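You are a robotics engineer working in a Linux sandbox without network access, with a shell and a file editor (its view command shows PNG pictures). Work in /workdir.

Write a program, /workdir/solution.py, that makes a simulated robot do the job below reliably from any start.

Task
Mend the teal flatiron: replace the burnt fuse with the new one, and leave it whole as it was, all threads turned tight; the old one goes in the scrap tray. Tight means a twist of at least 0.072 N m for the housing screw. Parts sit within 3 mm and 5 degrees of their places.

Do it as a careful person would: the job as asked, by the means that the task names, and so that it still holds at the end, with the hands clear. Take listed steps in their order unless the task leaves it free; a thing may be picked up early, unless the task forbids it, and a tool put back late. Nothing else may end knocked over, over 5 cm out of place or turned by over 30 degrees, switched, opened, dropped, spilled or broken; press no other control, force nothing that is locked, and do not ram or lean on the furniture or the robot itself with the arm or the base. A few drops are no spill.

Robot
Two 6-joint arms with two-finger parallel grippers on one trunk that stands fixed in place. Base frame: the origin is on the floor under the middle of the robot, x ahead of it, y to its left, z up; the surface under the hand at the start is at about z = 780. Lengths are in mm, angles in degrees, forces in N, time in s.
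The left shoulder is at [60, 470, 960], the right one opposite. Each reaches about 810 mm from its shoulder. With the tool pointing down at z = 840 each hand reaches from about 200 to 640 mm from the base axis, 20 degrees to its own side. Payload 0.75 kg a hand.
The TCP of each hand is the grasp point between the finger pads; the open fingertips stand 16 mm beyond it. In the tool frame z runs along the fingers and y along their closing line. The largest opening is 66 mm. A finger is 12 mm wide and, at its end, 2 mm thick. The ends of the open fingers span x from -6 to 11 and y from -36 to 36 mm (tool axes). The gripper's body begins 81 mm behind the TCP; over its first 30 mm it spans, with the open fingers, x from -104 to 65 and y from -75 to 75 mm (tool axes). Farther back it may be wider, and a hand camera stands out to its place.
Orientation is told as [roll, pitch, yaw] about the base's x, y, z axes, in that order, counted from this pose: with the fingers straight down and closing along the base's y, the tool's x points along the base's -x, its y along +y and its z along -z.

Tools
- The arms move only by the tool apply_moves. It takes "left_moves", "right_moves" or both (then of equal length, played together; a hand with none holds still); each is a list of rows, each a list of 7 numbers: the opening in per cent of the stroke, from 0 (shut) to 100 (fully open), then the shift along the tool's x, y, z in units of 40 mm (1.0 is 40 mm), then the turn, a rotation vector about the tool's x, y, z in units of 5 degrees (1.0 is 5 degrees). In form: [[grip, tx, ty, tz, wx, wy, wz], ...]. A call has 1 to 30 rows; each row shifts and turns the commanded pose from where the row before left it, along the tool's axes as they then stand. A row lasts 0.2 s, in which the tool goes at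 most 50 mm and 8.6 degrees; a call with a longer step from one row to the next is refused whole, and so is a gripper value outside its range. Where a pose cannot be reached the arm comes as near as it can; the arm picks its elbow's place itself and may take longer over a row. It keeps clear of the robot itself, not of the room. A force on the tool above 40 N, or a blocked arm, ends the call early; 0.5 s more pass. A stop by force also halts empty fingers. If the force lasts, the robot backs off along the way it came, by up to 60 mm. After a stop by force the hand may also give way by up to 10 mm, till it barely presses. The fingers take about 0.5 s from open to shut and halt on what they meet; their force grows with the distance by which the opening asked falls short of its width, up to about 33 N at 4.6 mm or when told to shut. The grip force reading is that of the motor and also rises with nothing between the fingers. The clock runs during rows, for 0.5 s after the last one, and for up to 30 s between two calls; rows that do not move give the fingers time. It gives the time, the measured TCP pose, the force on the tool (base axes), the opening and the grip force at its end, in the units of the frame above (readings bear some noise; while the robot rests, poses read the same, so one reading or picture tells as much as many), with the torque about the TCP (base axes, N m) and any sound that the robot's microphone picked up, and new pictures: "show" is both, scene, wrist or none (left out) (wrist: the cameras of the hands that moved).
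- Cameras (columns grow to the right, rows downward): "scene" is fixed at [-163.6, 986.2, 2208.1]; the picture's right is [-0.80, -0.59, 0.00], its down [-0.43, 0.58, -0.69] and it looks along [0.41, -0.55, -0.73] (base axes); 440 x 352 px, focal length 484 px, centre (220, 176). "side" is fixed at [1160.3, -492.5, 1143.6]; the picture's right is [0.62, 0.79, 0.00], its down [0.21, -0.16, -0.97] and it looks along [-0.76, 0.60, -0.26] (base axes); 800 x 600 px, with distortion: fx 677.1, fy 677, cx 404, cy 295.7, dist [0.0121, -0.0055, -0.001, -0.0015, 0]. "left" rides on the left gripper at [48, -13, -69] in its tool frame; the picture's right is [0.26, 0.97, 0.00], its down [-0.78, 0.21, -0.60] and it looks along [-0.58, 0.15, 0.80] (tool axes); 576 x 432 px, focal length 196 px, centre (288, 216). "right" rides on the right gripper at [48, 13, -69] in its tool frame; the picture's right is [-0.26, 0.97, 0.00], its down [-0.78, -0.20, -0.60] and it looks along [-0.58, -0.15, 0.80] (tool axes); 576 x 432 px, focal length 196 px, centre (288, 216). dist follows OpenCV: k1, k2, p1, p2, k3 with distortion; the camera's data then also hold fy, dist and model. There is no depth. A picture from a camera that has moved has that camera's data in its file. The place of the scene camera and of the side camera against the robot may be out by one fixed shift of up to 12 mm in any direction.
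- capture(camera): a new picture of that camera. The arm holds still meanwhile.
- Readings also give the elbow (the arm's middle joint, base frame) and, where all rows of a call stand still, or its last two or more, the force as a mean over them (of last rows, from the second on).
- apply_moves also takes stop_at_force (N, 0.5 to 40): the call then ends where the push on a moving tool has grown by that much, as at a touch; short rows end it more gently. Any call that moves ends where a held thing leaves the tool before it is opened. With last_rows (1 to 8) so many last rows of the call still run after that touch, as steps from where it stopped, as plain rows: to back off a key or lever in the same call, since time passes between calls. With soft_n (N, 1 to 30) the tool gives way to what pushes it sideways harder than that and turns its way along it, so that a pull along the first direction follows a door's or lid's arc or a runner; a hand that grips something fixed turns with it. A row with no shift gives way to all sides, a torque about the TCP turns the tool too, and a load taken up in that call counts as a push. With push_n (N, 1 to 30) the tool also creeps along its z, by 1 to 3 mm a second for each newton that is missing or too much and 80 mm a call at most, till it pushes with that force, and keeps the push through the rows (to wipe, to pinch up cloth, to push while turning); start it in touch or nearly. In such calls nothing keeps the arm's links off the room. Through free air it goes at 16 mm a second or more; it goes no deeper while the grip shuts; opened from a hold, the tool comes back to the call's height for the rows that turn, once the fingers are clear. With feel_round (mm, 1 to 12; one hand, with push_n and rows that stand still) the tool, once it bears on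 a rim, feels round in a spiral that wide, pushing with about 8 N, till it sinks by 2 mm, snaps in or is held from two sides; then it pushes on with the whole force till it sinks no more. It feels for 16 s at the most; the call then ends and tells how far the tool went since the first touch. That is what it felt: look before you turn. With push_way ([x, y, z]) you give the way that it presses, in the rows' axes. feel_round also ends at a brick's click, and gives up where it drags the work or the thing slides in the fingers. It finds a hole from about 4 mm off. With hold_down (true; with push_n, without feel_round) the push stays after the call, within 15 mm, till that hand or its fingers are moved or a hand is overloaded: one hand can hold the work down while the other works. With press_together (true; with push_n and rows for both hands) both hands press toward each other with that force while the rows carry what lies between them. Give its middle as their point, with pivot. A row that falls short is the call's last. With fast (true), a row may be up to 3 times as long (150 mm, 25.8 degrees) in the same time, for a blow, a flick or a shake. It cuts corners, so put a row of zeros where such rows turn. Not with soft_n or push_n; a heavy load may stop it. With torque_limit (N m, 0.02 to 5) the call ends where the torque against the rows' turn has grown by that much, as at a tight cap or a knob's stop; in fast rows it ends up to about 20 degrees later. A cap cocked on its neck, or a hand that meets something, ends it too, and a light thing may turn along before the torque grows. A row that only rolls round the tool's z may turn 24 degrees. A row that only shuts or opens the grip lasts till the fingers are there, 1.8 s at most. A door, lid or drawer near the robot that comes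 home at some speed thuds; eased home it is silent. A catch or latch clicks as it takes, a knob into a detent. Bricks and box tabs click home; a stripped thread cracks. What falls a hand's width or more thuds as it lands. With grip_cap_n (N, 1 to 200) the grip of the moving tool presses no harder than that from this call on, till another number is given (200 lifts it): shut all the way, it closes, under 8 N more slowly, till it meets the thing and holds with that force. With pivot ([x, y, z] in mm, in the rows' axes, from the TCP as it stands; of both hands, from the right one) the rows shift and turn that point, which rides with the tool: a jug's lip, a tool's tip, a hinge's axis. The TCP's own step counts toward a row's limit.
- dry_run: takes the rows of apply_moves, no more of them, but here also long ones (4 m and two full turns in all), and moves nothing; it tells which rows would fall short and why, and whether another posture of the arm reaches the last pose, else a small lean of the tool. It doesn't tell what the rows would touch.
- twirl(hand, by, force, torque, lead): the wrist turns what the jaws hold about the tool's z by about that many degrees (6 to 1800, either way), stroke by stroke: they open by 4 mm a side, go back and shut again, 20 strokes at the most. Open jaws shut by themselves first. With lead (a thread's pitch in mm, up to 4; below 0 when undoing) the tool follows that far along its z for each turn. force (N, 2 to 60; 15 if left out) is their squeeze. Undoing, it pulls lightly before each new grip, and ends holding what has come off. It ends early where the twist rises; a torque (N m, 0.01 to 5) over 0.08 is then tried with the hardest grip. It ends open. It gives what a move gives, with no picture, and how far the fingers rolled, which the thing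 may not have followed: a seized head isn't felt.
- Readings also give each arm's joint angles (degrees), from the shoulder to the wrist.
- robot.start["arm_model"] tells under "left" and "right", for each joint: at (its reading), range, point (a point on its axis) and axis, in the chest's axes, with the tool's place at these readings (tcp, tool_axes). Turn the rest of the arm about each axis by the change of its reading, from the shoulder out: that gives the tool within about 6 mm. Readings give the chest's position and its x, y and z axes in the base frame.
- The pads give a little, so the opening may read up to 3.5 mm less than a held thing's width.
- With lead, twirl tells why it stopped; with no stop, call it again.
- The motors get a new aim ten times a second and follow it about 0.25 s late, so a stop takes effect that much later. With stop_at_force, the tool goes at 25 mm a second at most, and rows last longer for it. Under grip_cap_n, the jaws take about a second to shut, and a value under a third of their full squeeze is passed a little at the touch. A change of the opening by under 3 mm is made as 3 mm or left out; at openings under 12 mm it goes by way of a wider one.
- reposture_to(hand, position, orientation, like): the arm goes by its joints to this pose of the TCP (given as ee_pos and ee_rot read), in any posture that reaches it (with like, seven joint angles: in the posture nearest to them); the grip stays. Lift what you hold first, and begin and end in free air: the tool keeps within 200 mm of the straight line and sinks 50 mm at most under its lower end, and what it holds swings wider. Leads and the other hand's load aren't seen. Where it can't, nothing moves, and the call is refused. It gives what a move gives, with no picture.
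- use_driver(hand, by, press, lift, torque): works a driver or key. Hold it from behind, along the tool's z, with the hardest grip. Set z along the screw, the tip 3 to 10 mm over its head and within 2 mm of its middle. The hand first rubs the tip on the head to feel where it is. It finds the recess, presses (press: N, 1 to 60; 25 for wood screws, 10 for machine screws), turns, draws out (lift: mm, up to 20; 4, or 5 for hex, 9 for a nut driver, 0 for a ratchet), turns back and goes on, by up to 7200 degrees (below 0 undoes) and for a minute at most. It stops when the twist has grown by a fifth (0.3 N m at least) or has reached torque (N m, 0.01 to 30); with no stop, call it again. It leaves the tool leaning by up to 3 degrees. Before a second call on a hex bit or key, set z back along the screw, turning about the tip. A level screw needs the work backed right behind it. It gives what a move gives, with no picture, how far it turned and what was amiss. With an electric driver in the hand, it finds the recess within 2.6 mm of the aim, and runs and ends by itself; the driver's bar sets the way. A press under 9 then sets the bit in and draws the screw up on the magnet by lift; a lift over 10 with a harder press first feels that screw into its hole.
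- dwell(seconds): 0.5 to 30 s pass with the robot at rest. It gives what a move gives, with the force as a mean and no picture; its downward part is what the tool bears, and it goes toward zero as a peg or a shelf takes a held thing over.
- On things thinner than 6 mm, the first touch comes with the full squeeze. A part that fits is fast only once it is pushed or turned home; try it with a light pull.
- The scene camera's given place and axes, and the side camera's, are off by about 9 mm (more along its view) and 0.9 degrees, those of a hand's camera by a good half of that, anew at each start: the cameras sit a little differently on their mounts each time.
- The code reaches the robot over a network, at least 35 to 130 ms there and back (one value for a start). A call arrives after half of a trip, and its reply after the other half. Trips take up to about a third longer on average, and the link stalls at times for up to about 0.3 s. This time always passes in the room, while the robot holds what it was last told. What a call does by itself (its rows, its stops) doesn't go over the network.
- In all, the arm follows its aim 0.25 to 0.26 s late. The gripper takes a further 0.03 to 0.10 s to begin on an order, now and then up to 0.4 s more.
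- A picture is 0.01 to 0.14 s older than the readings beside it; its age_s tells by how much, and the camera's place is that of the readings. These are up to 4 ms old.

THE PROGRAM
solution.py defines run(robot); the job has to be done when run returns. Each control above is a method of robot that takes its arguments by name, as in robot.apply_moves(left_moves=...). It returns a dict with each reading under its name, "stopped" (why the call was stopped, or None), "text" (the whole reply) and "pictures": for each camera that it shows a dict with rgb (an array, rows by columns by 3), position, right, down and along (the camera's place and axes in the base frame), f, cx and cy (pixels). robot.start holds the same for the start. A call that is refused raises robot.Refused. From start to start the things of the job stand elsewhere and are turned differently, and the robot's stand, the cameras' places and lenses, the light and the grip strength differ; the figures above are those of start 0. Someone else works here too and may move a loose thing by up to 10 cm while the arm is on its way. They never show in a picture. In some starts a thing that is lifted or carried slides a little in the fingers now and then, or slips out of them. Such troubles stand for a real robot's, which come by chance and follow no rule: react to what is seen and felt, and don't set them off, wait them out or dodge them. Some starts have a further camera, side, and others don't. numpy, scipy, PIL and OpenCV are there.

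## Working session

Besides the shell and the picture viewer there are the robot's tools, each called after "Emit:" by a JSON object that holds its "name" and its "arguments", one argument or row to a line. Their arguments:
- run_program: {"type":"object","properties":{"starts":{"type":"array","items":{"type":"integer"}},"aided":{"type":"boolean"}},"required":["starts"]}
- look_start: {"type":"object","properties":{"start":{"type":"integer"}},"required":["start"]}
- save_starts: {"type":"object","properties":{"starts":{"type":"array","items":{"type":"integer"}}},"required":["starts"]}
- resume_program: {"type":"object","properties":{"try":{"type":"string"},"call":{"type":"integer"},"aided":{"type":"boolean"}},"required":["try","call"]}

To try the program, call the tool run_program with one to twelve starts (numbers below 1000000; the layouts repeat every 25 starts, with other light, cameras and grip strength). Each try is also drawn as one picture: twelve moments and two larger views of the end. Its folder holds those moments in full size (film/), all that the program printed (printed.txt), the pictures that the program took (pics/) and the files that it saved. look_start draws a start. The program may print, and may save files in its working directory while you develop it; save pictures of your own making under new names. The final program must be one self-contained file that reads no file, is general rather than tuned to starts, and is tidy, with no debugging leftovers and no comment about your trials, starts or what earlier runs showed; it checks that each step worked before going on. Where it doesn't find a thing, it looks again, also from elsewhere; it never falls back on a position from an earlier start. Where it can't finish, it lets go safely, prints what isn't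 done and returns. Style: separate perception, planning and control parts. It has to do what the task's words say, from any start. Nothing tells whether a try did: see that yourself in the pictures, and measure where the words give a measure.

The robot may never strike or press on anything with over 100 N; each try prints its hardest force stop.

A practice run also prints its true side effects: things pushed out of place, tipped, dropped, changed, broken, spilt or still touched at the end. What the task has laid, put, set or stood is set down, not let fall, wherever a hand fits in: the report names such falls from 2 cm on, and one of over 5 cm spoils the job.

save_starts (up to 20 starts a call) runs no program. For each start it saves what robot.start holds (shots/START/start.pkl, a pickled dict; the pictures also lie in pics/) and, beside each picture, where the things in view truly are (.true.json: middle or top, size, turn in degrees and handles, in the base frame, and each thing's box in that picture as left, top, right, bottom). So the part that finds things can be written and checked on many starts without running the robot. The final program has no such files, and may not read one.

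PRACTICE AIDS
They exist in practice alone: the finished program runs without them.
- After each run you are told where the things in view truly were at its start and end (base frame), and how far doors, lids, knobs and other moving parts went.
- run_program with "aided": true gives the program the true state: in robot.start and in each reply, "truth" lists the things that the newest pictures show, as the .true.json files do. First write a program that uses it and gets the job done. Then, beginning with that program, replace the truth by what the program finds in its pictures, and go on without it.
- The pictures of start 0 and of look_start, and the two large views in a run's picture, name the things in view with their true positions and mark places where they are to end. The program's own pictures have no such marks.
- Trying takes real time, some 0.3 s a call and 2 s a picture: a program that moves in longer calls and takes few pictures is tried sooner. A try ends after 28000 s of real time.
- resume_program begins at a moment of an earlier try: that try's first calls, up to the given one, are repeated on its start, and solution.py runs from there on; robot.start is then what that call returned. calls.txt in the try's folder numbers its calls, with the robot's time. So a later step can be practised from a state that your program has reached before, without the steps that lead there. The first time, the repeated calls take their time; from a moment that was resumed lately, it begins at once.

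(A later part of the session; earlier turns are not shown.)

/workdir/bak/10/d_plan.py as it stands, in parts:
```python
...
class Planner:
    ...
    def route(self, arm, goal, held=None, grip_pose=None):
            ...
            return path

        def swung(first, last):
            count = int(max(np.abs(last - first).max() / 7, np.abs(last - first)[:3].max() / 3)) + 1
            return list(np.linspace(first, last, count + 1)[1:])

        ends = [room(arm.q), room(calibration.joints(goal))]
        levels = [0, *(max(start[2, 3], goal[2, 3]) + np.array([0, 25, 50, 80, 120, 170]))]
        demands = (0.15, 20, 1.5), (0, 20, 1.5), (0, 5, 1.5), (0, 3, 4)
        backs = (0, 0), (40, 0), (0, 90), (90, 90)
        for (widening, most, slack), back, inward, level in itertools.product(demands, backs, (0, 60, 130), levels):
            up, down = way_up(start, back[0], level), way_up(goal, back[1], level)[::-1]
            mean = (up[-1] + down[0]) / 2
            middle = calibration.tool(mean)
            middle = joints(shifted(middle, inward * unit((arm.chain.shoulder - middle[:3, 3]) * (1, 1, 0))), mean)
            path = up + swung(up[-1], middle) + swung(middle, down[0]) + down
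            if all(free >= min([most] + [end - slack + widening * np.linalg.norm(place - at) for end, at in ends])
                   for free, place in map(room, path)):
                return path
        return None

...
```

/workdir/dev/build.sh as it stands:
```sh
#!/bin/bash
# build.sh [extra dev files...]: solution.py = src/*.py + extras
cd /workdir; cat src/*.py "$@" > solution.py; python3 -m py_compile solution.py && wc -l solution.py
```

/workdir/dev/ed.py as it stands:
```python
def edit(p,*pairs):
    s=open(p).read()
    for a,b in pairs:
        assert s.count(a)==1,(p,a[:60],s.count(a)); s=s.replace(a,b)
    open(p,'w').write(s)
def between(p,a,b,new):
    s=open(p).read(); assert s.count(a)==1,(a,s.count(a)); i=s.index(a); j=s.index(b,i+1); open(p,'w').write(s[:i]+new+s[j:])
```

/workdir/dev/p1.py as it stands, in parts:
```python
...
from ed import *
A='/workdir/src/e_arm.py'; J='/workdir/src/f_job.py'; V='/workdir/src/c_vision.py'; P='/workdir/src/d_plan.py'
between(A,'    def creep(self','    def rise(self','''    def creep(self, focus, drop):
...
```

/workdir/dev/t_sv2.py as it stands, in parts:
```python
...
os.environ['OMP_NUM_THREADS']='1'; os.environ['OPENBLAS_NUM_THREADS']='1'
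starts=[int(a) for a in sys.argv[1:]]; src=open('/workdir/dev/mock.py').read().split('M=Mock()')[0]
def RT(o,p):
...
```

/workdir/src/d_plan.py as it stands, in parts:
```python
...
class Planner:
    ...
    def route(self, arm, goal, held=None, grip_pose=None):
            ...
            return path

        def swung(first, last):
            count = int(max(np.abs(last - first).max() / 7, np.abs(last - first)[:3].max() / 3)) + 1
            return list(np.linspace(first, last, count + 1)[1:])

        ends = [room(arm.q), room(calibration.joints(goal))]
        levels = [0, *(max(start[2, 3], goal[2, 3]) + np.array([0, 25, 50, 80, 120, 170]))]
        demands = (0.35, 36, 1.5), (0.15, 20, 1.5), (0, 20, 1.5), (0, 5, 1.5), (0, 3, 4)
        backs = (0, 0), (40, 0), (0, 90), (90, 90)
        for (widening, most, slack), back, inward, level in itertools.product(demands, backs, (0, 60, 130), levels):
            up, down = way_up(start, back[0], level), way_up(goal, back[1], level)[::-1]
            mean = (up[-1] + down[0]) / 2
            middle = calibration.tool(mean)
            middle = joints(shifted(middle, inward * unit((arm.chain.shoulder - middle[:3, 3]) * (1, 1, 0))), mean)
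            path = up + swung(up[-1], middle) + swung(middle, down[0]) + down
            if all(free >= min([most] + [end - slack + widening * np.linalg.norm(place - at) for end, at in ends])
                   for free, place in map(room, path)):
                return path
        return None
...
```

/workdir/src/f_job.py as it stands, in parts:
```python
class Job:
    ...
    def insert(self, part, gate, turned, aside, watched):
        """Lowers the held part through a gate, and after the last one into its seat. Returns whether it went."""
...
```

```bash
cd /workdir; awk '/== put the housing on/{f=1} /== push the needle/{f=0} f' mock/1/log.txt | grep -E "WATCH|hanging|<thread|<creep|>creep|screws_enter|resists|stands_out|==" | cut -c1-170; grep -h "cpu" mock/1/log.txt mock/10/log.txt | grep travel | sed 's/.*cpu//' | tr '\n' ' '; grep -n -B6 "MOCK overlap" mock/10/log.txt | cut -c1-160; bash dev/build.sh dev/trace.py; mkdir -p bak/11; cp src/*.py bak/11/
```

```text
1038.1  634 == put the housing on wall 282
1067.1  654   >creep [107.3   0.3  75.3] 7.73
1081.1  668   <creep drop 7.7 now z 848.6 [401.3 -42.9 955.7]  F[ 0.9 -0.5  0.4] tz 0.000 gap 29.5 
1081.1  668  <thread [401.3 -42.9 955.7] e[ 0.2 -0.7 -5.1  0.8  0.6 -0. ] F[ 0.9 -0.5  0.4] tz 0.000 gap 29.5 focus e[-0.8  0.7 -4.   0.8  0.6 -0. ] 
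1109.5  683   <screw_beside WATCH x 81 h 16.4 err [ 0.2  0.3 -0. ] upset 0.2 true h [] screw [] 
1118.6  687   <screw_beside WATCH x -108 h 16.7 err [ 0.   0.1 -0.1] upset 0.2 true h [] screw [] 
1118.6  687  <hanging_screws ([-107.9, 81.3], array([ 0.1,  0.2, -0.1])) (cpu 12.2)
1126.7  695   >creep [32.3  0.3 67. ] 5.63
1138.7  707   <creep drop 5.6 now z 852.2 [401.4 -42.5 926.3]  F[1.2 0.1 0.5] tz 0.000 gap 29.5 
1138.7  707  <thread [401.4 -42.5 926.3] e[ 0.3 -0.  -1.6  0.5  0.5 -0. ] F[1.2 0.1 0.5] tz 0.000 gap 29.5 focus e[-0.3  0.6 -1.5  0.5  0.5 -0. ] 
1138.7  707  >screws_enter [-107.90,81.30]
1138.7  708   <screw_beside WATCH x -108 h 5.8 err [ 0.  0. -0.] upset 0.2 true h [] screw [] 
1147.8  712   <screw_beside WATCH x 81 h 7.4 err [0.1 0.1 0. ] upset 0.2 true h [] screw [] 
1147.8  712   >creep [116.7  -0.1  22.6] 1.07
1154.9  719   <creep drop 1.1 now z 863.0 [401.3 -42.3 923.9]  F[ 0.2 -0.6  0.1] tz 0.000 gap 29.5 
1154.9  720   <screw_beside WATCH x 81 h 5.3 err [0.  0.1 0. ] upset 0.5 true h [] screw [] 
1154.9  720  <screws_enter True (cpu 9.4)
1186.0  740 == turn the nose screw tight wall 346
1340.0  803 <stands_out (4.5,) False turned -0.54 
1351.0  814 <resists (1,) True turned -0.54 
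1396.0  839 <resists (1, 4) True turned -1.56 
1398.2  841 == turn the rear screw tight wall 385
1552.7  903 <stands_out (4.5,) False turned -0.54 
1563.7  914 <resists (1,) True turned -0.54 
1608.7  939 <resists (1, 4) True turned -1.56 
 11.4)  13.4)  2.1)  4.8)  13.2)  20.8)  15.0)  2.0)  3.5)  3.2)  2.4)  5.6) 430- 749.0  417    <settle [370.5  23.9 859.6] e[-0.2  0.  -0.9  0.1 -0.  -0. ] F[-0.3 -0.8  0.6] tz 0.000 gap 42.0 
431- 753.1  421    <sink [0.82,False] [370.8  23.7 843.3] e[-0.  -0.1  0.8  0.7  0.4 -0. ] F[0.1 0.9 0.7] tz 0.000 gap 42.0 
432- 753.1  421    <settle [370.8  23.7 843.3] e[-0.  -0.1  0.8  0.7  0.4 -0. ] F[0.1 0.9 0.7] tz 0.000 gap 42.0 
433- 753.1  422     MOCK grasp skirt [-0.   0.1  0.8]
434- 754.3  422    <grip [0,3] [370.8  23.7 843.3]  F[-0.3 -0.6 -0.4] tz 0.000 gap 27.3 
435- 754.3  422   >draw_out skirt grip(left lean 0 w 27.3 hd -0)
436: 756.5  424    MOCK overlap hand 3.0 load -2.5 at [354.7  11.3 890. ]
2670 solution.py
```

```bash
cd /workdir; python3 - <<'EOF'
import sys; sys.path.insert(0,'/workdir/dev')
from ed import *
edit('/workdir/src/d_plan.py',('''        demands = (0.35, 36, 1.5), (0.15, 20, 1.5), (0, 20, 1.5), (0, 5, 1.5), (0, 3, 4)
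        backs = (0, 0), (40, 0), (0, 90), (90, 90)
        for (widening, most, slack), back, inward, level in itertools.product(demands, backs, (0, 60, 130), levels):
''','''        demands = (0.15, 20, 1.5), (0, 20, 1.5), (0, 5, 1.5), (0, 3, 4)
        backs = (0, 0), (40, 0), (0, 90), (90, 90)
        roomy = [((0.35, 36, 1.5), backs[0], 0, level) for level in levels]
        for (widening, most, slack), back, inward, level in itertools.chain(
                roomy, itertools.product(demands, backs, (0, 60, 130), levels)):
'''))
EOF
timeout 100 python3 dev/t_sv2.py 0 22 2>&1 | tail -3; bash dev/build.sh dev/trace.py; cp src/*.py bak/11/
```

```text
0 l 20  d191 a90 l62 n240 q4min69 step8 q3mx68 zmin93 5s,  d151 a90 l62 n111 q4min56 step3 q3mx87 zmin52 0s,  d191 a90 l62 n176 q4min56 step3 q3mx87 zmin52 1s,  d151 a90 l62 n107 q4min55 step3 q3mx87 zmin50 0s, home q4min55 step6 q3mx87 zmin50 1s
22 l 0  d241 a105 l62 n214 q4min39 step9 q3mx69 zmin112 5s,  d151 a90 l62 n109 q4min39 step7 q3mx72 zmin50 3s,  d281 a105 l62 n148 q4min43 step7 q3mx72 zmin29 1s,  d151 a90 l62 n108 q4min43 step7 q3mx72 zmin48 6s, home q4min60 step6 q3mx72 zmin50 2s
2672 solution.py
```

Emit:
{"name": "run_program", "arguments": {
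  "starts": [200,201,202,203,204,205,208,210,212,217,222,223],
  "aided": true
}}

```text
start 200: the program ran to its end; ended at 2332 s after 1200 calls; force stops 0; side effects: none; picture: runs/064_start200/film.png
truly, at the start (base frame, mm): black skirt middle [455.0, 33.0, 818.0], turned 90.0 degrees; teal housing middle [454.0, 32.0, 874.0], turned 90.0 degrees; new fuse middle [529.0, -142.0, 800.0], turned 84.0 degrees; housing screw middle [455.0, 114.0, 850.0], turned 90.0 degrees; red steam needle middle [455.0, 87.0, 841.0], turned 90.0 degrees; white heel rest middle [455.0, -84.0, 856.0], turned 90.0 degrees; scrap top [515.0, -290.0, 797.0], turned -90.0 degrees; grey soleplate middle [455.0, 18.0, 822.0], turned 90.0 degrees; cross screwdriver middle [400.0, -250.0, 808.0], turned -90.0 degrees; iron job board middle [515.0, 20.0, 791.0], turned -90.0 degrees; scrap tray middle [515.0, -290.0, 804.0], turned -90.0 degrees
truly, at the end (base frame, mm): black skirt middle [457.0, 40.0, 818.0], turned 91.0 degrees; teal housing middle [457.0, 39.0, 874.0], turned 91.0 degrees; new fuse middle [458.0, -31.0, 812.0], turned 91.0 degrees; housing screw middle [455.0, 121.0, 850.0], turned 150.0 degrees; red steam needle middle [456.0, 94.0, 841.0], turned 36.0 degrees; white heel rest middle [458.0, -77.0, 856.0], turned 91.0 degrees; burnt fuse middle [516.0, -290.0, 804.0], turned 90.0 degrees; scrap top [516.0, -290.0, 797.0], turned -90.0 degrees; cross screwdriver middle [401.0, -250.0, 808.0], turned -90.0 degrees; scrap tray middle [516.0, -290.0, 804.0], turned -90.0 degrees
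truly, parts that move: bit case lid turns from 0 (shut) to 165 (open) degrees: -0 at the start, -0 to -0 on the way, -0 at the end; skirt's neutral contact slides from 0 (shut) to 2 (open) mm: -0 at the start, -0 to -0 on the way, -0 at the end; large fibre router front antenna turns from 4 (shut) to 95 (open) degrees: 4.4 at the start, 4.4 to 4.4 on the way, 4.4 at the end

start 201: the program ran to its end; ended at 2383 s after 1302 calls; force stops 0; side effects: none; picture: runs/064_start201/film.png
truly, at the start (base frame, mm): black skirt middle [405.0, -17.0, 818.0], turned 90.0 degrees; teal housing middle [404.0, -18.0, 874.0], turned 90.0 degrees; new fuse middle [512.0, -81.0, 800.0], turned 144.0 degrees; housing screw middle [405.0, 64.0, 850.0], turned 90.0 degrees; red steam needle middle [405.0, 37.0, 841.0], turned 90.0 degrees; white heel rest middle [404.0, -134.0, 856.0], turned 90.0 degrees; scrap top [465.0, -340.0, 797.0], turned -90.0 degrees; grey soleplate middle [405.0, -32.0, 822.0], turned 90.0 degrees; cross screwdriver middle [350.0, -300.0, 808.0], turned -90.0 degrees; iron job board middle [465.0, -30.0, 791.0], turned -90.0 degrees; scrap tray middle [465.0, -340.0, 804.0], turned -90.0 degrees
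truly, at the end (base frame, mm): black skirt middle [407.0, -10.0, 818.0], turned 91.0 degrees; teal housing middle [407.0, -11.0, 874.0], turned 91.0 degrees; new fuse middle [407.0, -82.0, 812.0], turned -89.0 degrees; housing screw middle [405.0, 70.0, 850.0], turned 179.0 degrees; red steam needle middle [405.0, 43.0, 841.0], turned 65.0 degrees; white heel rest middle [407.0, -127.0, 856.0], turned 91.0 degrees; burnt fuse middle [465.0, -339.0, 804.0], turned 90.0 degrees; scrap top [466.0, -340.0, 797.0], turned -90.0 degrees; cross screwdriver middle [350.0, -300.0, 808.0], turned -90.0 degrees; scrap tray middle [466.0, -340.0, 804.0], turned -90.0 degrees; plastic cup middle [630.0, 570.0, 830.0], turned -90.0 degrees
truly, parts that move: brass terminal screw turns from 0 (shut) to 1080 (open) degrees: 360 at the start, 360 to 360 on the way, 360 at the end; bit case lid turns from 0 (shut) to 165 (open) degrees: -0 at the start, -0 to -0 on the way, -0 at the end; large fibre router front antenna turns from 4 (shut) to 95 (open) degrees: 4.4 at the start, 4.4 to 4.4 on the way, 4.4 at the end

start 202: the program ran to its end; ended at 1418 s after 776 calls; force stops 0; side effects: none; picture: runs/064_start202/film.png
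truly, at the start (base frame, mm): black skirt middle [355.0, -17.0, 818.0], turned 90.0 degrees; teal housing middle [354.0, -18.0, 874.0], turned 90.0 degrees; new fuse middle [453.0, -34.0, 800.0], turned 80.0 degrees; housing screw middle [355.0, 64.0, 850.0], turned 90.0 degrees; red steam needle middle [355.0, 37.0, 841.0], turned 90.0 degrees; white heel rest middle [354.0, -134.0, 856.0], turned 90.0 degrees; scrap top [379.0, -319.0, 797.0], turned 92.0 degrees; scrap tray middle [379.0, -319.0, 804.0], turned 92.0 degrees; cross screwdriver middle [300.0, -300.0, 808.0], turned -90.0 degrees; grey soleplate middle [355.0, -32.0, 822.0], turned 90.0 degrees; iron job board middle [415.0, -30.0, 791.0], turned -90.0 degrees; iron soleplate middle [763.0, -385.0, 815.0], turned 147.0 degrees; iron heel cover middle [792.0, -294.0, 813.0], turned -112.0 degrees
truly, at the end (base frame, mm): black skirt middle [514.0, 140.0, 812.0], turned -91.0 degrees; pale blue tank middle [343.0, 180.0, 806.0], turned 0.0 degrees; teal housing middle [363.0, 310.0, 845.0], turned 0.0 degrees; new fuse middle [356.0, -81.0, 812.0], turned -90.0 degrees; housing screw middle [445.0, 310.0, 822.0], turned -98.0 degrees; red steam needle middle [419.0, 311.0, 826.0], turned 61.0 degrees; white heel rest middle [511.0, -378.0, 837.0], turned -90.0 degrees; burnt fuse middle [379.0, -318.0, 804.0], turned 93.0 degrees; scrap top [379.0, -319.0, 797.0], turned 93.0 degrees; scrap tray middle [379.0, -319.0, 804.0], turned 93.0 degrees; cross screwdriver middle [300.0, -300.0, 808.0], turned -90.0 degrees; plastic cup middle [580.0, 570.0, 830.0], turned -90.0 degrees
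truly, parts that move: steel terminal screw turns from 0 (shut) to 1080 (open) degrees: -0 at the start, -0 to -0 on the way, -0 at the end; brass terminal screw turns from 0 (shut) to 1080 (open) degrees: 360 at the start, 360 to 360 on the way, 360 at the end; large fibre router front antenna turns from 4 (shut) to 95 (open) degrees: 4.4 at the start, 4.4 to 4.4 on the way, 4.4 at the end
Stopped: no grip takes the skirt to its place
Not done: put the skirt on; put the tank on; put the housing on; turn the nose screw tight; turn the rear screw tight; push the needle home; put the heel rest on

start 203: the program ran to its end; ended at 2930 s after 1660 calls; force stops 0; side effects: none; picture: runs/064_start203/film.png
truly, at the start (base frame, mm): black skirt middle [455.0, 84.0, 818.0], turned 90.0 degrees; teal housing middle [454.0, 83.0, 874.0], turned 90.0 degrees; new fuse middle [551.0, 77.0, 800.0], turned 99.0 degrees; housing screw middle [455.0, 164.0, 850.0], turned 90.0 degrees; red steam needle middle [455.0, 137.0, 841.0], turned 90.0 degrees; white heel rest middle [455.0, -34.0, 856.0], turned 90.0 degrees; scrap top [499.0, -190.0, 797.0], turned 82.0 degrees; cross screwdriver middle [400.0, -200.0, 808.0], turned -90.0 degrees; scrap tray middle [499.0, -190.0, 804.0], turned 82.0 degrees; iron job board middle [515.0, 70.0, 791.0], turned -90.0 degrees
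truly, at the end (base frame, mm): black skirt middle [457.0, 85.0, 818.0], turned 89.0 degrees; teal housing middle [457.0, 84.0, 874.0], turned 89.0 degrees; new fuse middle [455.0, 13.0, 812.0], turned 89.0 degrees; housing screw middle [458.0, 165.0, 850.0], turned 35.0 degrees; red steam needle middle [458.0, 138.0, 841.0], turned 82.0 degrees; white heel rest middle [454.0, -32.0, 856.0], turned 89.0 degrees; burnt fuse middle [499.0, -189.0, 804.0], turned 82.0 degrees; scrap top [499.0, -190.0, 797.0], turned 82.0 degrees; cross screwdriver middle [400.0, -200.0, 808.0], turned -90.0 degrees
truly, parts that move: steel terminal screw turns from 0 (shut) to 1080 (open) degrees: -0 at the start, -0 to -0 on the way, -0 at the end; brass terminal screw turns from 0 (shut) to 1080 (open) degrees: 360 at the start, 360 to 360 on the way, 360 at the end; large fibre router front antenna turns from 4 (shut) to 95 (open) degrees: 4.4 at the start, 4.4 to 4.4 on the way, 4.4 at the end; bit case lid turns from 0 (shut) to 165 (open) degrees: -0 at the start, -0 to -0 on the way, -0 at the end

start 204: the program ran to its end; ended at 2859 s after 1549 calls; force stops 0; side effects: none; picture: runs/064_start204/film.png
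truly, at the start (base frame, mm): black skirt middle [405.0, 33.0, 818.0], turned 90.0 degrees; teal housing middle [404.0, 32.0, 874.0], turned 90.0 degrees; new fuse middle [516.0, -17.0, 800.0], turned -167.0 degrees; housing screw middle [405.0, 114.0, 850.0], turned 90.0 degrees; red steam needle middle [405.0, 87.0, 841.0], turned 90.0 degrees; white heel rest middle [405.0, -84.0, 856.0], turned 90.0 degrees; scrap top [460.0, -260.0, 797.0], turned 165.0 degrees; grey soleplate middle [405.0, 18.0, 822.0], turned 90.0 degrees; cross screwdriver middle [350.0, -250.0, 808.0], turned -90.0 degrees; iron job board middle [465.0, 20.0, 791.0], turned -90.0 degrees; scrap tray middle [460.0, -260.0, 804.0], turned 165.0 degrees
truly, at the end (base frame, mm): black skirt middle [407.0, 39.0, 818.0], turned 91.0 degrees; teal housing middle [407.0, 38.0, 874.0], turned 91.0 degrees; housing screw middle [406.0, 119.0, 850.0], turned 154.0 degrees; red steam needle middle [406.0, 92.0, 841.0], turned -5.0 degrees; white heel rest middle [408.0, -78.0, 856.0], turned 90.0 degrees; burnt fuse middle [461.0, -259.0, 804.0], turned 165.0 degrees; scrap top [461.0, -260.0, 797.0], turned 165.0 degrees; cross screwdriver middle [351.0, -250.0, 808.0], turned -90.0 degrees; scrap tray middle [461.0, -260.0, 804.0], turned 165.0 degrees; plastic cup middle [630.0, 620.0, 830.0], turned -90.0 degrees
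truly, parts that move: bit case lid turns from 0 (shut) to 165 (open) degrees: -0 at the start, -0 to -0 on the way, -0 at the end; large fibre router front antenna turns from 4 (shut) to 95 (open) degrees: 4.4 at the start, 4.4 to 4.4 on the way, 4.4 at the end

start 205: the program ran to its end; ended at 2705 s after 1484 calls; force stops 0; side effects: none; picture: runs/064_start205/film.png
truly, at the start (base frame, mm): black skirt middle [355.0, 133.0, 818.0], turned 90.0 degrees; teal housing middle [354.0, 132.0, 874.0], turned 90.0 degrees; new fuse middle [461.0, -13.0, 800.0], turned -53.0 degrees; housing screw middle [355.0, 214.0, 850.0], turned 90.0 degrees; red steam needle middle [355.0, 187.0, 841.0], turned 90.0 degrees; white heel rest middle [355.0, 16.0, 856.0], turned 90.0 degrees; scrap top [415.0, -190.0, 797.0], turned -90.0 degrees; cross screwdriver middle [300.0, -150.0, 808.0], turned -90.0 degrees; scrap tray middle [415.0, -190.0, 804.0], turned -90.0 degrees; grey soleplate middle [355.0, 118.0, 822.0], turned 90.0 degrees; iron job board middle [415.0, 120.0, 791.0], turned -90.0 degrees; iron leaflet middle [695.0, 400.0, 913.0], turned -90.0 degrees
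truly, at the end (base frame, mm): black skirt middle [357.0, 136.0, 818.0], turned 90.0 degrees; teal housing middle [357.0, 136.0, 874.0], turned 90.0 degrees; new fuse middle [356.0, 65.0, 812.0], turned -91.0 degrees; housing screw middle [358.0, 217.0, 850.0], turned -73.0 degrees; red steam needle middle [357.0, 190.0, 841.0], turned -82.0 degrees; white heel rest middle [355.0, 19.0, 856.0], turned 90.0 degrees; burnt fuse middle [415.0, -189.0, 804.0], turned 89.0 degrees; scrap top [416.0, -190.0, 797.0], turned -90.0 degrees; scrap tray middle [416.0, -190.0, 804.0], turned -90.0 degrees; plastic cup middle [580.0, 720.0, 830.0], turned -90.0 degrees; iron leaflet middle [695.0, 400.0, 913.0], turned -90.0 degrees
truly, parts that move: steel terminal screw turns from 0 (shut) to 1080 (open) degrees: -0 at the start, -0 to -0 on the way, -0 at the end; bit case lid turns from 0 (shut) to 165 (open) degrees: -0 at the start, -0 to -0 on the way, -0 at the end; brass terminal screw turns from 0 (shut) to 1080 (open) degrees: 360 at the start, 360 to 360 on the way, 360 at the end; large fibre router front antenna turns from 4 (shut) to 95 (open) degrees: 4.4 at the start, 4.4 to 4.4 on the way, 4.4 at the end
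The nose screw is down on its seat, but its twist was too small to feel.

start 208: the program ran to its end; ended at 2219 s after 978 calls; force stops 0; side effects: none; picture: runs/064_start208/film.png
truly, at the start (base frame, mm): black skirt middle [505.0, 133.0, 818.0], turned 90.0 degrees; teal housing middle [504.0, 132.0, 874.0], turned 90.0 degrees; new fuse middle [417.0, 10.0, 799.0], turned -168.0 degrees; housing screw middle [505.0, 214.0, 850.0], turned 90.0 degrees; red steam needle middle [505.0, 187.0, 841.0], turned 90.0 degrees; white heel rest middle [505.0, 16.0, 856.0], turned 90.0 degrees; scrap top [553.0, -156.0, 797.0], turned -23.0 degrees; cross screwdriver middle [450.0, -150.0, 808.0], turned -90.0 degrees; scrap tray middle [553.0, -156.0, 804.0], turned -23.0 degrees; grey soleplate middle [505.0, 118.0, 822.0], turned 90.0 degrees; iron job board middle [565.0, 120.0, 791.0], turned -90.0 degrees
truly, at the end (base frame, mm): black skirt middle [648.0, 310.0, 812.0], turned 90.0 degrees; pale blue tank middle [493.0, 332.0, 806.0], turned 1.0 degrees; teal housing middle [512.0, 462.0, 845.0], turned 0.0 degrees; new fuse middle [417.0, 10.0, 799.0], turned -168.0 degrees; housing screw middle [593.0, 461.0, 822.0], turned -113.0 degrees; red steam needle middle [566.0, 460.0, 826.0], turned 15.0 degrees; white heel rest middle [663.0, -227.0, 837.0], turned 90.0 degrees; burnt fuse middle [609.0, -8.0, 800.0], turned 150.0 degrees; scrap top [553.0, -156.0, 797.0], turned -23.0 degrees
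truly, parts that move: large fibre router front antenna turns from 4 (shut) to 95 (open) degrees: 4.4 at the start, 4.4 to 4.4 on the way, 4.4 at the end; bit case lid turns from 0 (shut) to 165 (open) degrees: -0 at the start, -0 to -0 on the way, -0 at the end
Stopped: no grip takes the burnt fuse to its place
Not done: put the burnt fuse in the scrap tray; fit the new fuse; put the skirt on; put the tank on; put the housing on; turn the nose screw tight; turn the rear screw tight; push the needle home; put the heel rest on

start 210: the program ran to its end; ended at 2387 s after 1322 calls; force stops 1, the hardest at 95 N; side effects: ti sole tipped; ti sole on the floor; ti skirt on the floor; ti tank on the floor; ti housing on the floor; ti sole was pushed out of place; picture: runs/064_start210/film.png
truly, at the start (base frame, mm): black skirt middle [355.0, 33.0, 818.0], turned 90.0 degrees; teal housing middle [354.0, 32.0, 874.0], turned 90.0 degrees; new fuse middle [460.0, -78.0, 800.0], turned 127.0 degrees; housing screw middle [355.0, 114.0, 850.0], turned 90.0 degrees; red steam needle middle [355.0, 87.0, 841.0], turned 90.0 degrees; white heel rest middle [355.0, -84.0, 856.0], turned 90.0 degrees; scrap top [425.0, -255.0, 797.0], turned -158.0 degrees; grey soleplate middle [355.0, 18.0, 822.0], turned 90.0 degrees; iron job board middle [415.0, 20.0, 791.0], turned -90.0 degrees; cross screwdriver middle [300.0, -250.0, 808.0], turned -90.0 degrees; scrap tray middle [425.0, -255.0, 804.0], turned -158.0 degrees; iron leaflet middle [695.0, 300.0, 913.0], turned -90.0 degrees
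truly, at the end (base frame, mm): black skirt middle [1119.0, 1180.0, 71.0], turned -110.0 degrees; teal housing middle [1068.0, 1201.0, 80.0], turned -110.0 degrees; new fuse middle [1151.0, 1243.0, 61.0], turned -111.0 degrees; housing screw middle [313.0, -524.0, 1063.0], turned -180.0 degrees; housing screw middle [1062.0, 1116.0, 85.0], turned 71.0 degrees; red steam needle middle [746.0, 1029.0, 37.0], turned 176.0 degrees; white heel rest middle [498.0, -83.0, 813.0], turned 92.0 degrees; burnt fuse middle [412.0, -246.0, 804.0], turned -158.0 degrees; scrap top [413.0, -247.0, 797.0], turned -158.0 degrees; cross screwdriver middle [266.0, -243.0, 807.0], turned -88.0 degrees; scrap tray middle [413.0, -247.0, 804.0], turned -158.0 degrees; plastic cup middle [580.0, 620.0, 830.0], turned -90.0 degrees
truly, parts that move: bit case lid turns from 0 (shut) to 165 (open) degrees: -0 at the start, -0 to -0 on the way, -0 at the end; large fibre router front antenna turns from 4 (shut) to 95 (open) degrees: 4.4 at the start, 4.4 to 4.4 on the way, 4.4 at the end
Stopped: the iron is nowhere to be seen
Not done: turn the rear screw tight; push the needle home; put the heel rest on

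start 212: the program ran to its end; ended at 2956 s after 1661 calls; force stops 0; side effects: none; picture: runs/064_start212/film.png
truly, at the start (base frame, mm): black skirt middle [405.0, 133.0, 818.0], turned 90.0 degrees; teal housing middle [404.0, 132.0, 874.0], turned 90.0 degrees; new fuse middle [311.0, 73.0, 799.0], turned 140.0 degrees; housing screw middle [405.0, 214.0, 850.0], turned 90.0 degrees; red steam needle middle [405.0, 187.0, 841.0], turned 90.0 degrees; white heel rest middle [405.0, 16.0, 856.0], turned 90.0 degrees; scrap top [465.0, -190.0, 797.0], turned -90.0 degrees; grey soleplate middle [405.0, 118.0, 822.0], turned 90.0 degrees; cross screwdriver middle [350.0, -150.0, 808.0], turned -90.0 degrees; iron job board middle [465.0, 120.0, 791.0], turned -90.0 degrees; scrap tray middle [465.0, -190.0, 804.0], turned -90.0 degrees
truly, at the end (base frame, mm): black skirt middle [407.0, 136.0, 818.0], turned 90.0 degrees; teal housing middle [407.0, 135.0, 874.0], turned 90.0 degrees; new fuse middle [406.0, 64.0, 812.0], turned 90.0 degrees; housing screw middle [407.0, 216.0, 850.0], turned 91.0 degrees; red steam needle middle [407.0, 189.0, 841.0], turned 69.0 degrees; white heel rest middle [406.0, 19.0, 856.0], turned 90.0 degrees; burnt fuse middle [466.0, -190.0, 804.0], turned -90.0 degrees; scrap top [465.0, -190.0, 797.0], turned -90.0 degrees; scrap tray middle [464.0, -190.0, 804.0], turned -90.0 degrees
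truly, parts that move: steel terminal screw turns from 0 (shut) to 1080 (open) degrees: -0 at the start, -0 to -0 on the way, -0 at the end; brass terminal screw turns from 0 (shut) to 1080 (open) degrees: 360 at the start, 360 to 360 on the way, 360 at the end; large fibre router front antenna turns from 4 (shut) to 95 (open) degrees: 4.4 at the start, 4.4 to 4.4 on the way, 4.4 at the end; bit case lid turns from 0 (shut) to 165 (open) degrees: -0 at the start, -0 to -0 on the way, -0 at the end
The rear screw is down on its seat, but its twist was too small to feel.

start 217: the program ran to its end; ended at 3654 s after 2164 calls; force stops 0; side effects: none; picture: runs/064_start217/film.png
truly, at the start (base frame, mm): black skirt middle [455.0, 133.0, 818.0], turned 90.0 degrees; teal housing middle [454.0, 132.0, 874.0], turned 90.0 degrees; new fuse middle [441.0, -44.0, 799.0], turned -170.0 degrees; housing screw middle [455.0, 214.0, 850.0], turned 90.0 degrees; red steam needle middle [455.0, 187.0, 841.0], turned 90.0 degrees; white heel rest middle [455.0, 16.0, 856.0], turned 90.0 degrees; scrap top [538.0, -161.0, 798.0], turned -31.0 degrees; cross screwdriver middle [400.0, -150.0, 808.0], turned -90.0 degrees; scrap tray middle [538.0, -161.0, 805.0], turned -31.0 degrees; grey soleplate middle [455.0, 118.0, 822.0], turned 90.0 degrees; iron job board middle [515.0, 120.0, 791.0], turned -90.0 degrees
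truly, at the end (base frame, mm): black skirt middle [457.0, 140.0, 818.0], turned 91.0 degrees; teal housing middle [457.0, 140.0, 874.0], turned 91.0 degrees; new fuse middle [458.0, 69.0, 812.0], turned -89.0 degrees; housing screw middle [455.0, 221.0, 850.0], turned -2.0 degrees; red steam needle middle [456.0, 194.0, 843.0], turned 11.0 degrees; white heel rest middle [462.0, -217.0, 835.0], turned -120.0 degrees; burnt fuse middle [539.0, -160.0, 804.0], turned -62.0 degrees; scrap top [542.0, -159.0, 798.0], turned -31.0 degrees
truly, parts that move: large fibre router front antenna turns from 4 (shut) to 95 (open) degrees: 4.4 at the start, 4.4 to 4.4 on the way, 4.4 at the end
Stopped: the fingers do not get the rear screw
Not done: turn the rear screw tight; push the needle home; put the heel rest on

start 222: the program ran to its end; ended at 3689 s after 1809 calls; force stops 0; side effects: ti screw is still touched; picture: runs/064_start222/film.png
truly, at the start (base frame, mm): black skirt middle [505.0, 183.0, 818.0], turned 90.0 degrees; teal housing middle [504.0, 182.0, 874.0], turned 90.0 degrees; new fuse middle [413.0, 108.0, 799.0], turned -14.0 degrees; housing screw middle [505.0, 264.0, 850.0], turned 90.0 degrees; red steam needle middle [505.0, 237.0, 841.0], turned 90.0 degrees; white heel rest middle [505.0, 66.0, 856.0], turned 90.0 degrees; scrap top [565.0, -140.0, 797.0], turned -90.0 degrees; cross screwdriver middle [450.0, -100.0, 808.0], turned -90.0 degrees; scrap tray middle [565.0, -140.0, 804.0], turned -90.0 degrees; iron job board middle [565.0, 170.0, 791.0], turned -90.0 degrees
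truly, at the end (base frame, mm): black skirt middle [507.0, 191.0, 818.0], turned 91.0 degrees; teal housing middle [507.0, 190.0, 874.0], turned 91.0 degrees; new fuse middle [508.0, 119.0, 812.0], turned -89.0 degrees; housing screw middle [508.0, 82.0, 850.0], turned 55.0 degrees; housing screw middle [505.0, 271.0, 850.0], turned 23.0 degrees; red steam needle middle [506.0, 244.0, 843.0], turned 60.0 degrees; white heel rest middle [616.0, 151.0, 836.0], turned 0.0 degrees; scrap top [568.0, -138.0, 797.0], turned -90.0 degrees; grey soleplate middle [507.0, 176.0, 822.0], turned 91.0 degrees; iron job board middle [566.0, 170.0, 791.0], turned -90.0 degrees; cross screwdriver middle [450.0, -100.0, 808.0], turned -91.0 degrees; scrap tray middle [568.0, -138.0, 804.0], turned -90.0 degrees
truly, parts that move: bit case lid turns from 0 (shut) to 165 (open) degrees: -0 at the start, -0 to -0 on the way, -0 at the end

start 223: the program ran to its end; ended at 2592 s after 1440 calls; force stops 0; side effects: none; picture: runs/064_start223/film.png
truly, at the start (base frame, mm): black skirt middle [355.0, 83.0, 818.0], turned 90.0 degrees; teal housing middle [354.0, 82.0, 874.0], turned 90.0 degrees; new fuse middle [455.0, -14.0, 800.0], turned 147.0 degrees; housing screw middle [355.0, 164.0, 850.0], turned 90.0 degrees; red steam needle middle [355.0, 137.0, 841.0], turned 90.0 degrees; white heel rest middle [355.0, -34.0, 856.0], turned 90.0 degrees; scrap top [431.0, -204.0, 798.0], turned 31.0 degrees; grey soleplate middle [355.0, 68.0, 822.0], turned 90.0 degrees; iron job board middle [415.0, 70.0, 791.0], turned -90.0 degrees; cross screwdriver middle [300.0, -200.0, 808.0], turned -90.0 degrees; scrap tray middle [431.0, -204.0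, 805.0], turned 31.0 degrees
truly, at the end (base frame, mm): black skirt middle [356.0, 84.0, 818.0], turned 90.0 degrees; teal housing middle [356.0, 84.0, 874.0], turned 90.0 degrees; new fuse middle [356.0, 14.0, 812.0], turned 89.0 degrees; housing screw middle [357.0, 166.0, 850.0], turned 51.0 degrees; red steam needle middle [357.0, 139.0, 841.0], turned 100.0 degrees; white heel rest middle [355.0, -32.0, 856.0], turned 90.0 degrees; burnt fuse middle [431.0, -204.0, 804.0], turned 61.0 degrees; scrap top [432.0, -204.0, 798.0], turned 31.0 degrees; cross screwdriver middle [300.0, -200.0, 808.0], turned -90.0 degrees; plastic cup middle [580.0, 670.0, 830.0], turned -90.0 degrees; scrap tray middle [432.0, -204.0, 805.0], turned 31.0 degrees
truly, parts that move: bit case lid turns from 0 (shut) to 165 (open) degrees: -0 at the start, -0 to -0 on the way, -0 at the end; large fibre router front antenna turns from 4 (shut) to 95 (open) degrees: 4.4 at the start, 4.4 to 4.4 on the way, 4.4 at the end
```

```bash
cd /workdir; ls runs/064_start210; wc -l src/*.py; grep -n '!!\|resync\|==' runs/064_start210/log.txt | tail -40 | cut -c1-220
```

```text
calls.txt
film
film.png
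log.txt
moves.pkl
pics
printed.txt
solution.py
views.pkl
   142 src/a_geometry.py
    43 src/b_calib.py
   199 src/c_shapes.py
   534 src/c_vision.py
   504 src/d_plan.py
   258 src/e_arm.py
   831 src/f_job.py
  2511 total
2:   0.0    0 == find the iron, the new fuse and the scrap tray wall 0
103: 185.8   74 == take the heel rest off wall 333
127: 241.6  105    !! ['heard: pop']  F [-0.4  0.  -2.7]
144: 270.7  126 == free the needle wall 491
145: 285.3  129   resync right lead was [-0.1 -0.3  0.3  0.7 -0.2 -0.6] moved [-0.5 -0.7 -1.6 -0.4  0.1  0. ] 
161: 309.2  150   !! ['heard: pop']  F [-0.9  0.9 -0.3]
168: 324.9  161 == undo the nose screw wall 585
266: 609.5  276 == undo the rear screw wall 1012
308: 709.5  330   !! [] stopped in row 24 (right hand): the held thing left the tool; the commanded pose is now the measured one F [-1.4 -1.   1.1]
378: 894.1  394 == take the housing off wall 1478
421: 959.1  441 == take the tank off wall 1569
453:1001.2  471 == take the skirt off wall 1617
485:1062.7  506 == put the burnt fuse in the scrap tray wall 1688
503:1096.3  529      !! ['heard: pop']  F [ 1.7  2.9 -0.4]
520:1120.1  546 == fit the new fuse wall 1736
550:1172.8  588   !! ['heard: snap']  F [-6.  -8.8 17.2]
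559:1179.6  595 == put the skirt on wall 1796
598:1246.0  646 == put the tank on wall 1861
636:1300.3  696 == put the housing on wall 1918
653:1327.8  712  resync left lead was [-0.1 -3.2 -0.3 -0.  -0.2 -0.3] moved [-0.1  0.2 -2.   0.1  0.1  0. ] 
707:1469.7  781 == turn the nose screw tight wall 2222
766:1669.0  841   !! [] stopped in row 15 (left hand): the held thing left the tool; the commanded pose is now the measured one F [-1.   1.  -0.3]
800:1731.2  882   !! [] stopped in row 7 (left hand): the held thing left the tool; the commanded pose is now the measured one F [ 0.1 -0.2 -0.3]
824:1782.5  912   !! [] stopped in row 24 (left hand): the held thing left the tool; the commanded pose is now the measured one F [ 0.1 -1.   0.3]
1047:2211.0 1220  !! [] stopped in row 3 (left hand): the torque grew by the amount asked; the commanded pose is now the measured one F [-1.5  0.9  0.5]
1051:2214.1 1223 == turn the rear screw tight wall 3443
1071:2249.4 1248    !! ['heard: thud, thud'] stopped in row 2 (right hand): the force on the tool passed its limit at 95 N (the readings are from after the stop); the commanded pose is now the measured one F [-0.1  0.3 -
1073:2250.4 1249    !! ['heard: thud, thud, thud, thud']  F [-2.9 -2.4 -0.7]
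1079:2264.1 1263    resync right lead was [ 0.2  1.6  0.5  0.5 -0.4 -0.5] moved [-0.1 -0.1 -0.  -0.1  0.   0. ] 
1088:2274.8 1271 == turn the rear screw tight wall 3522
1117:2342.1 1302     resync left lead was [-0.1 -0.6 -0.3  0.1 -0.5 -0.2] moved [ 0.1  0.1  2.  -0.  -0.   0. ] 
1121:2348.7 1305     resync left lead was [ 0.2 -0.2 -0.4 -0.1 -0.2  0.2] moved [-0.3  0.1 -2.   0.1  0.  -0. ] 
1140:2387.2 1322 == end wall 3651
```

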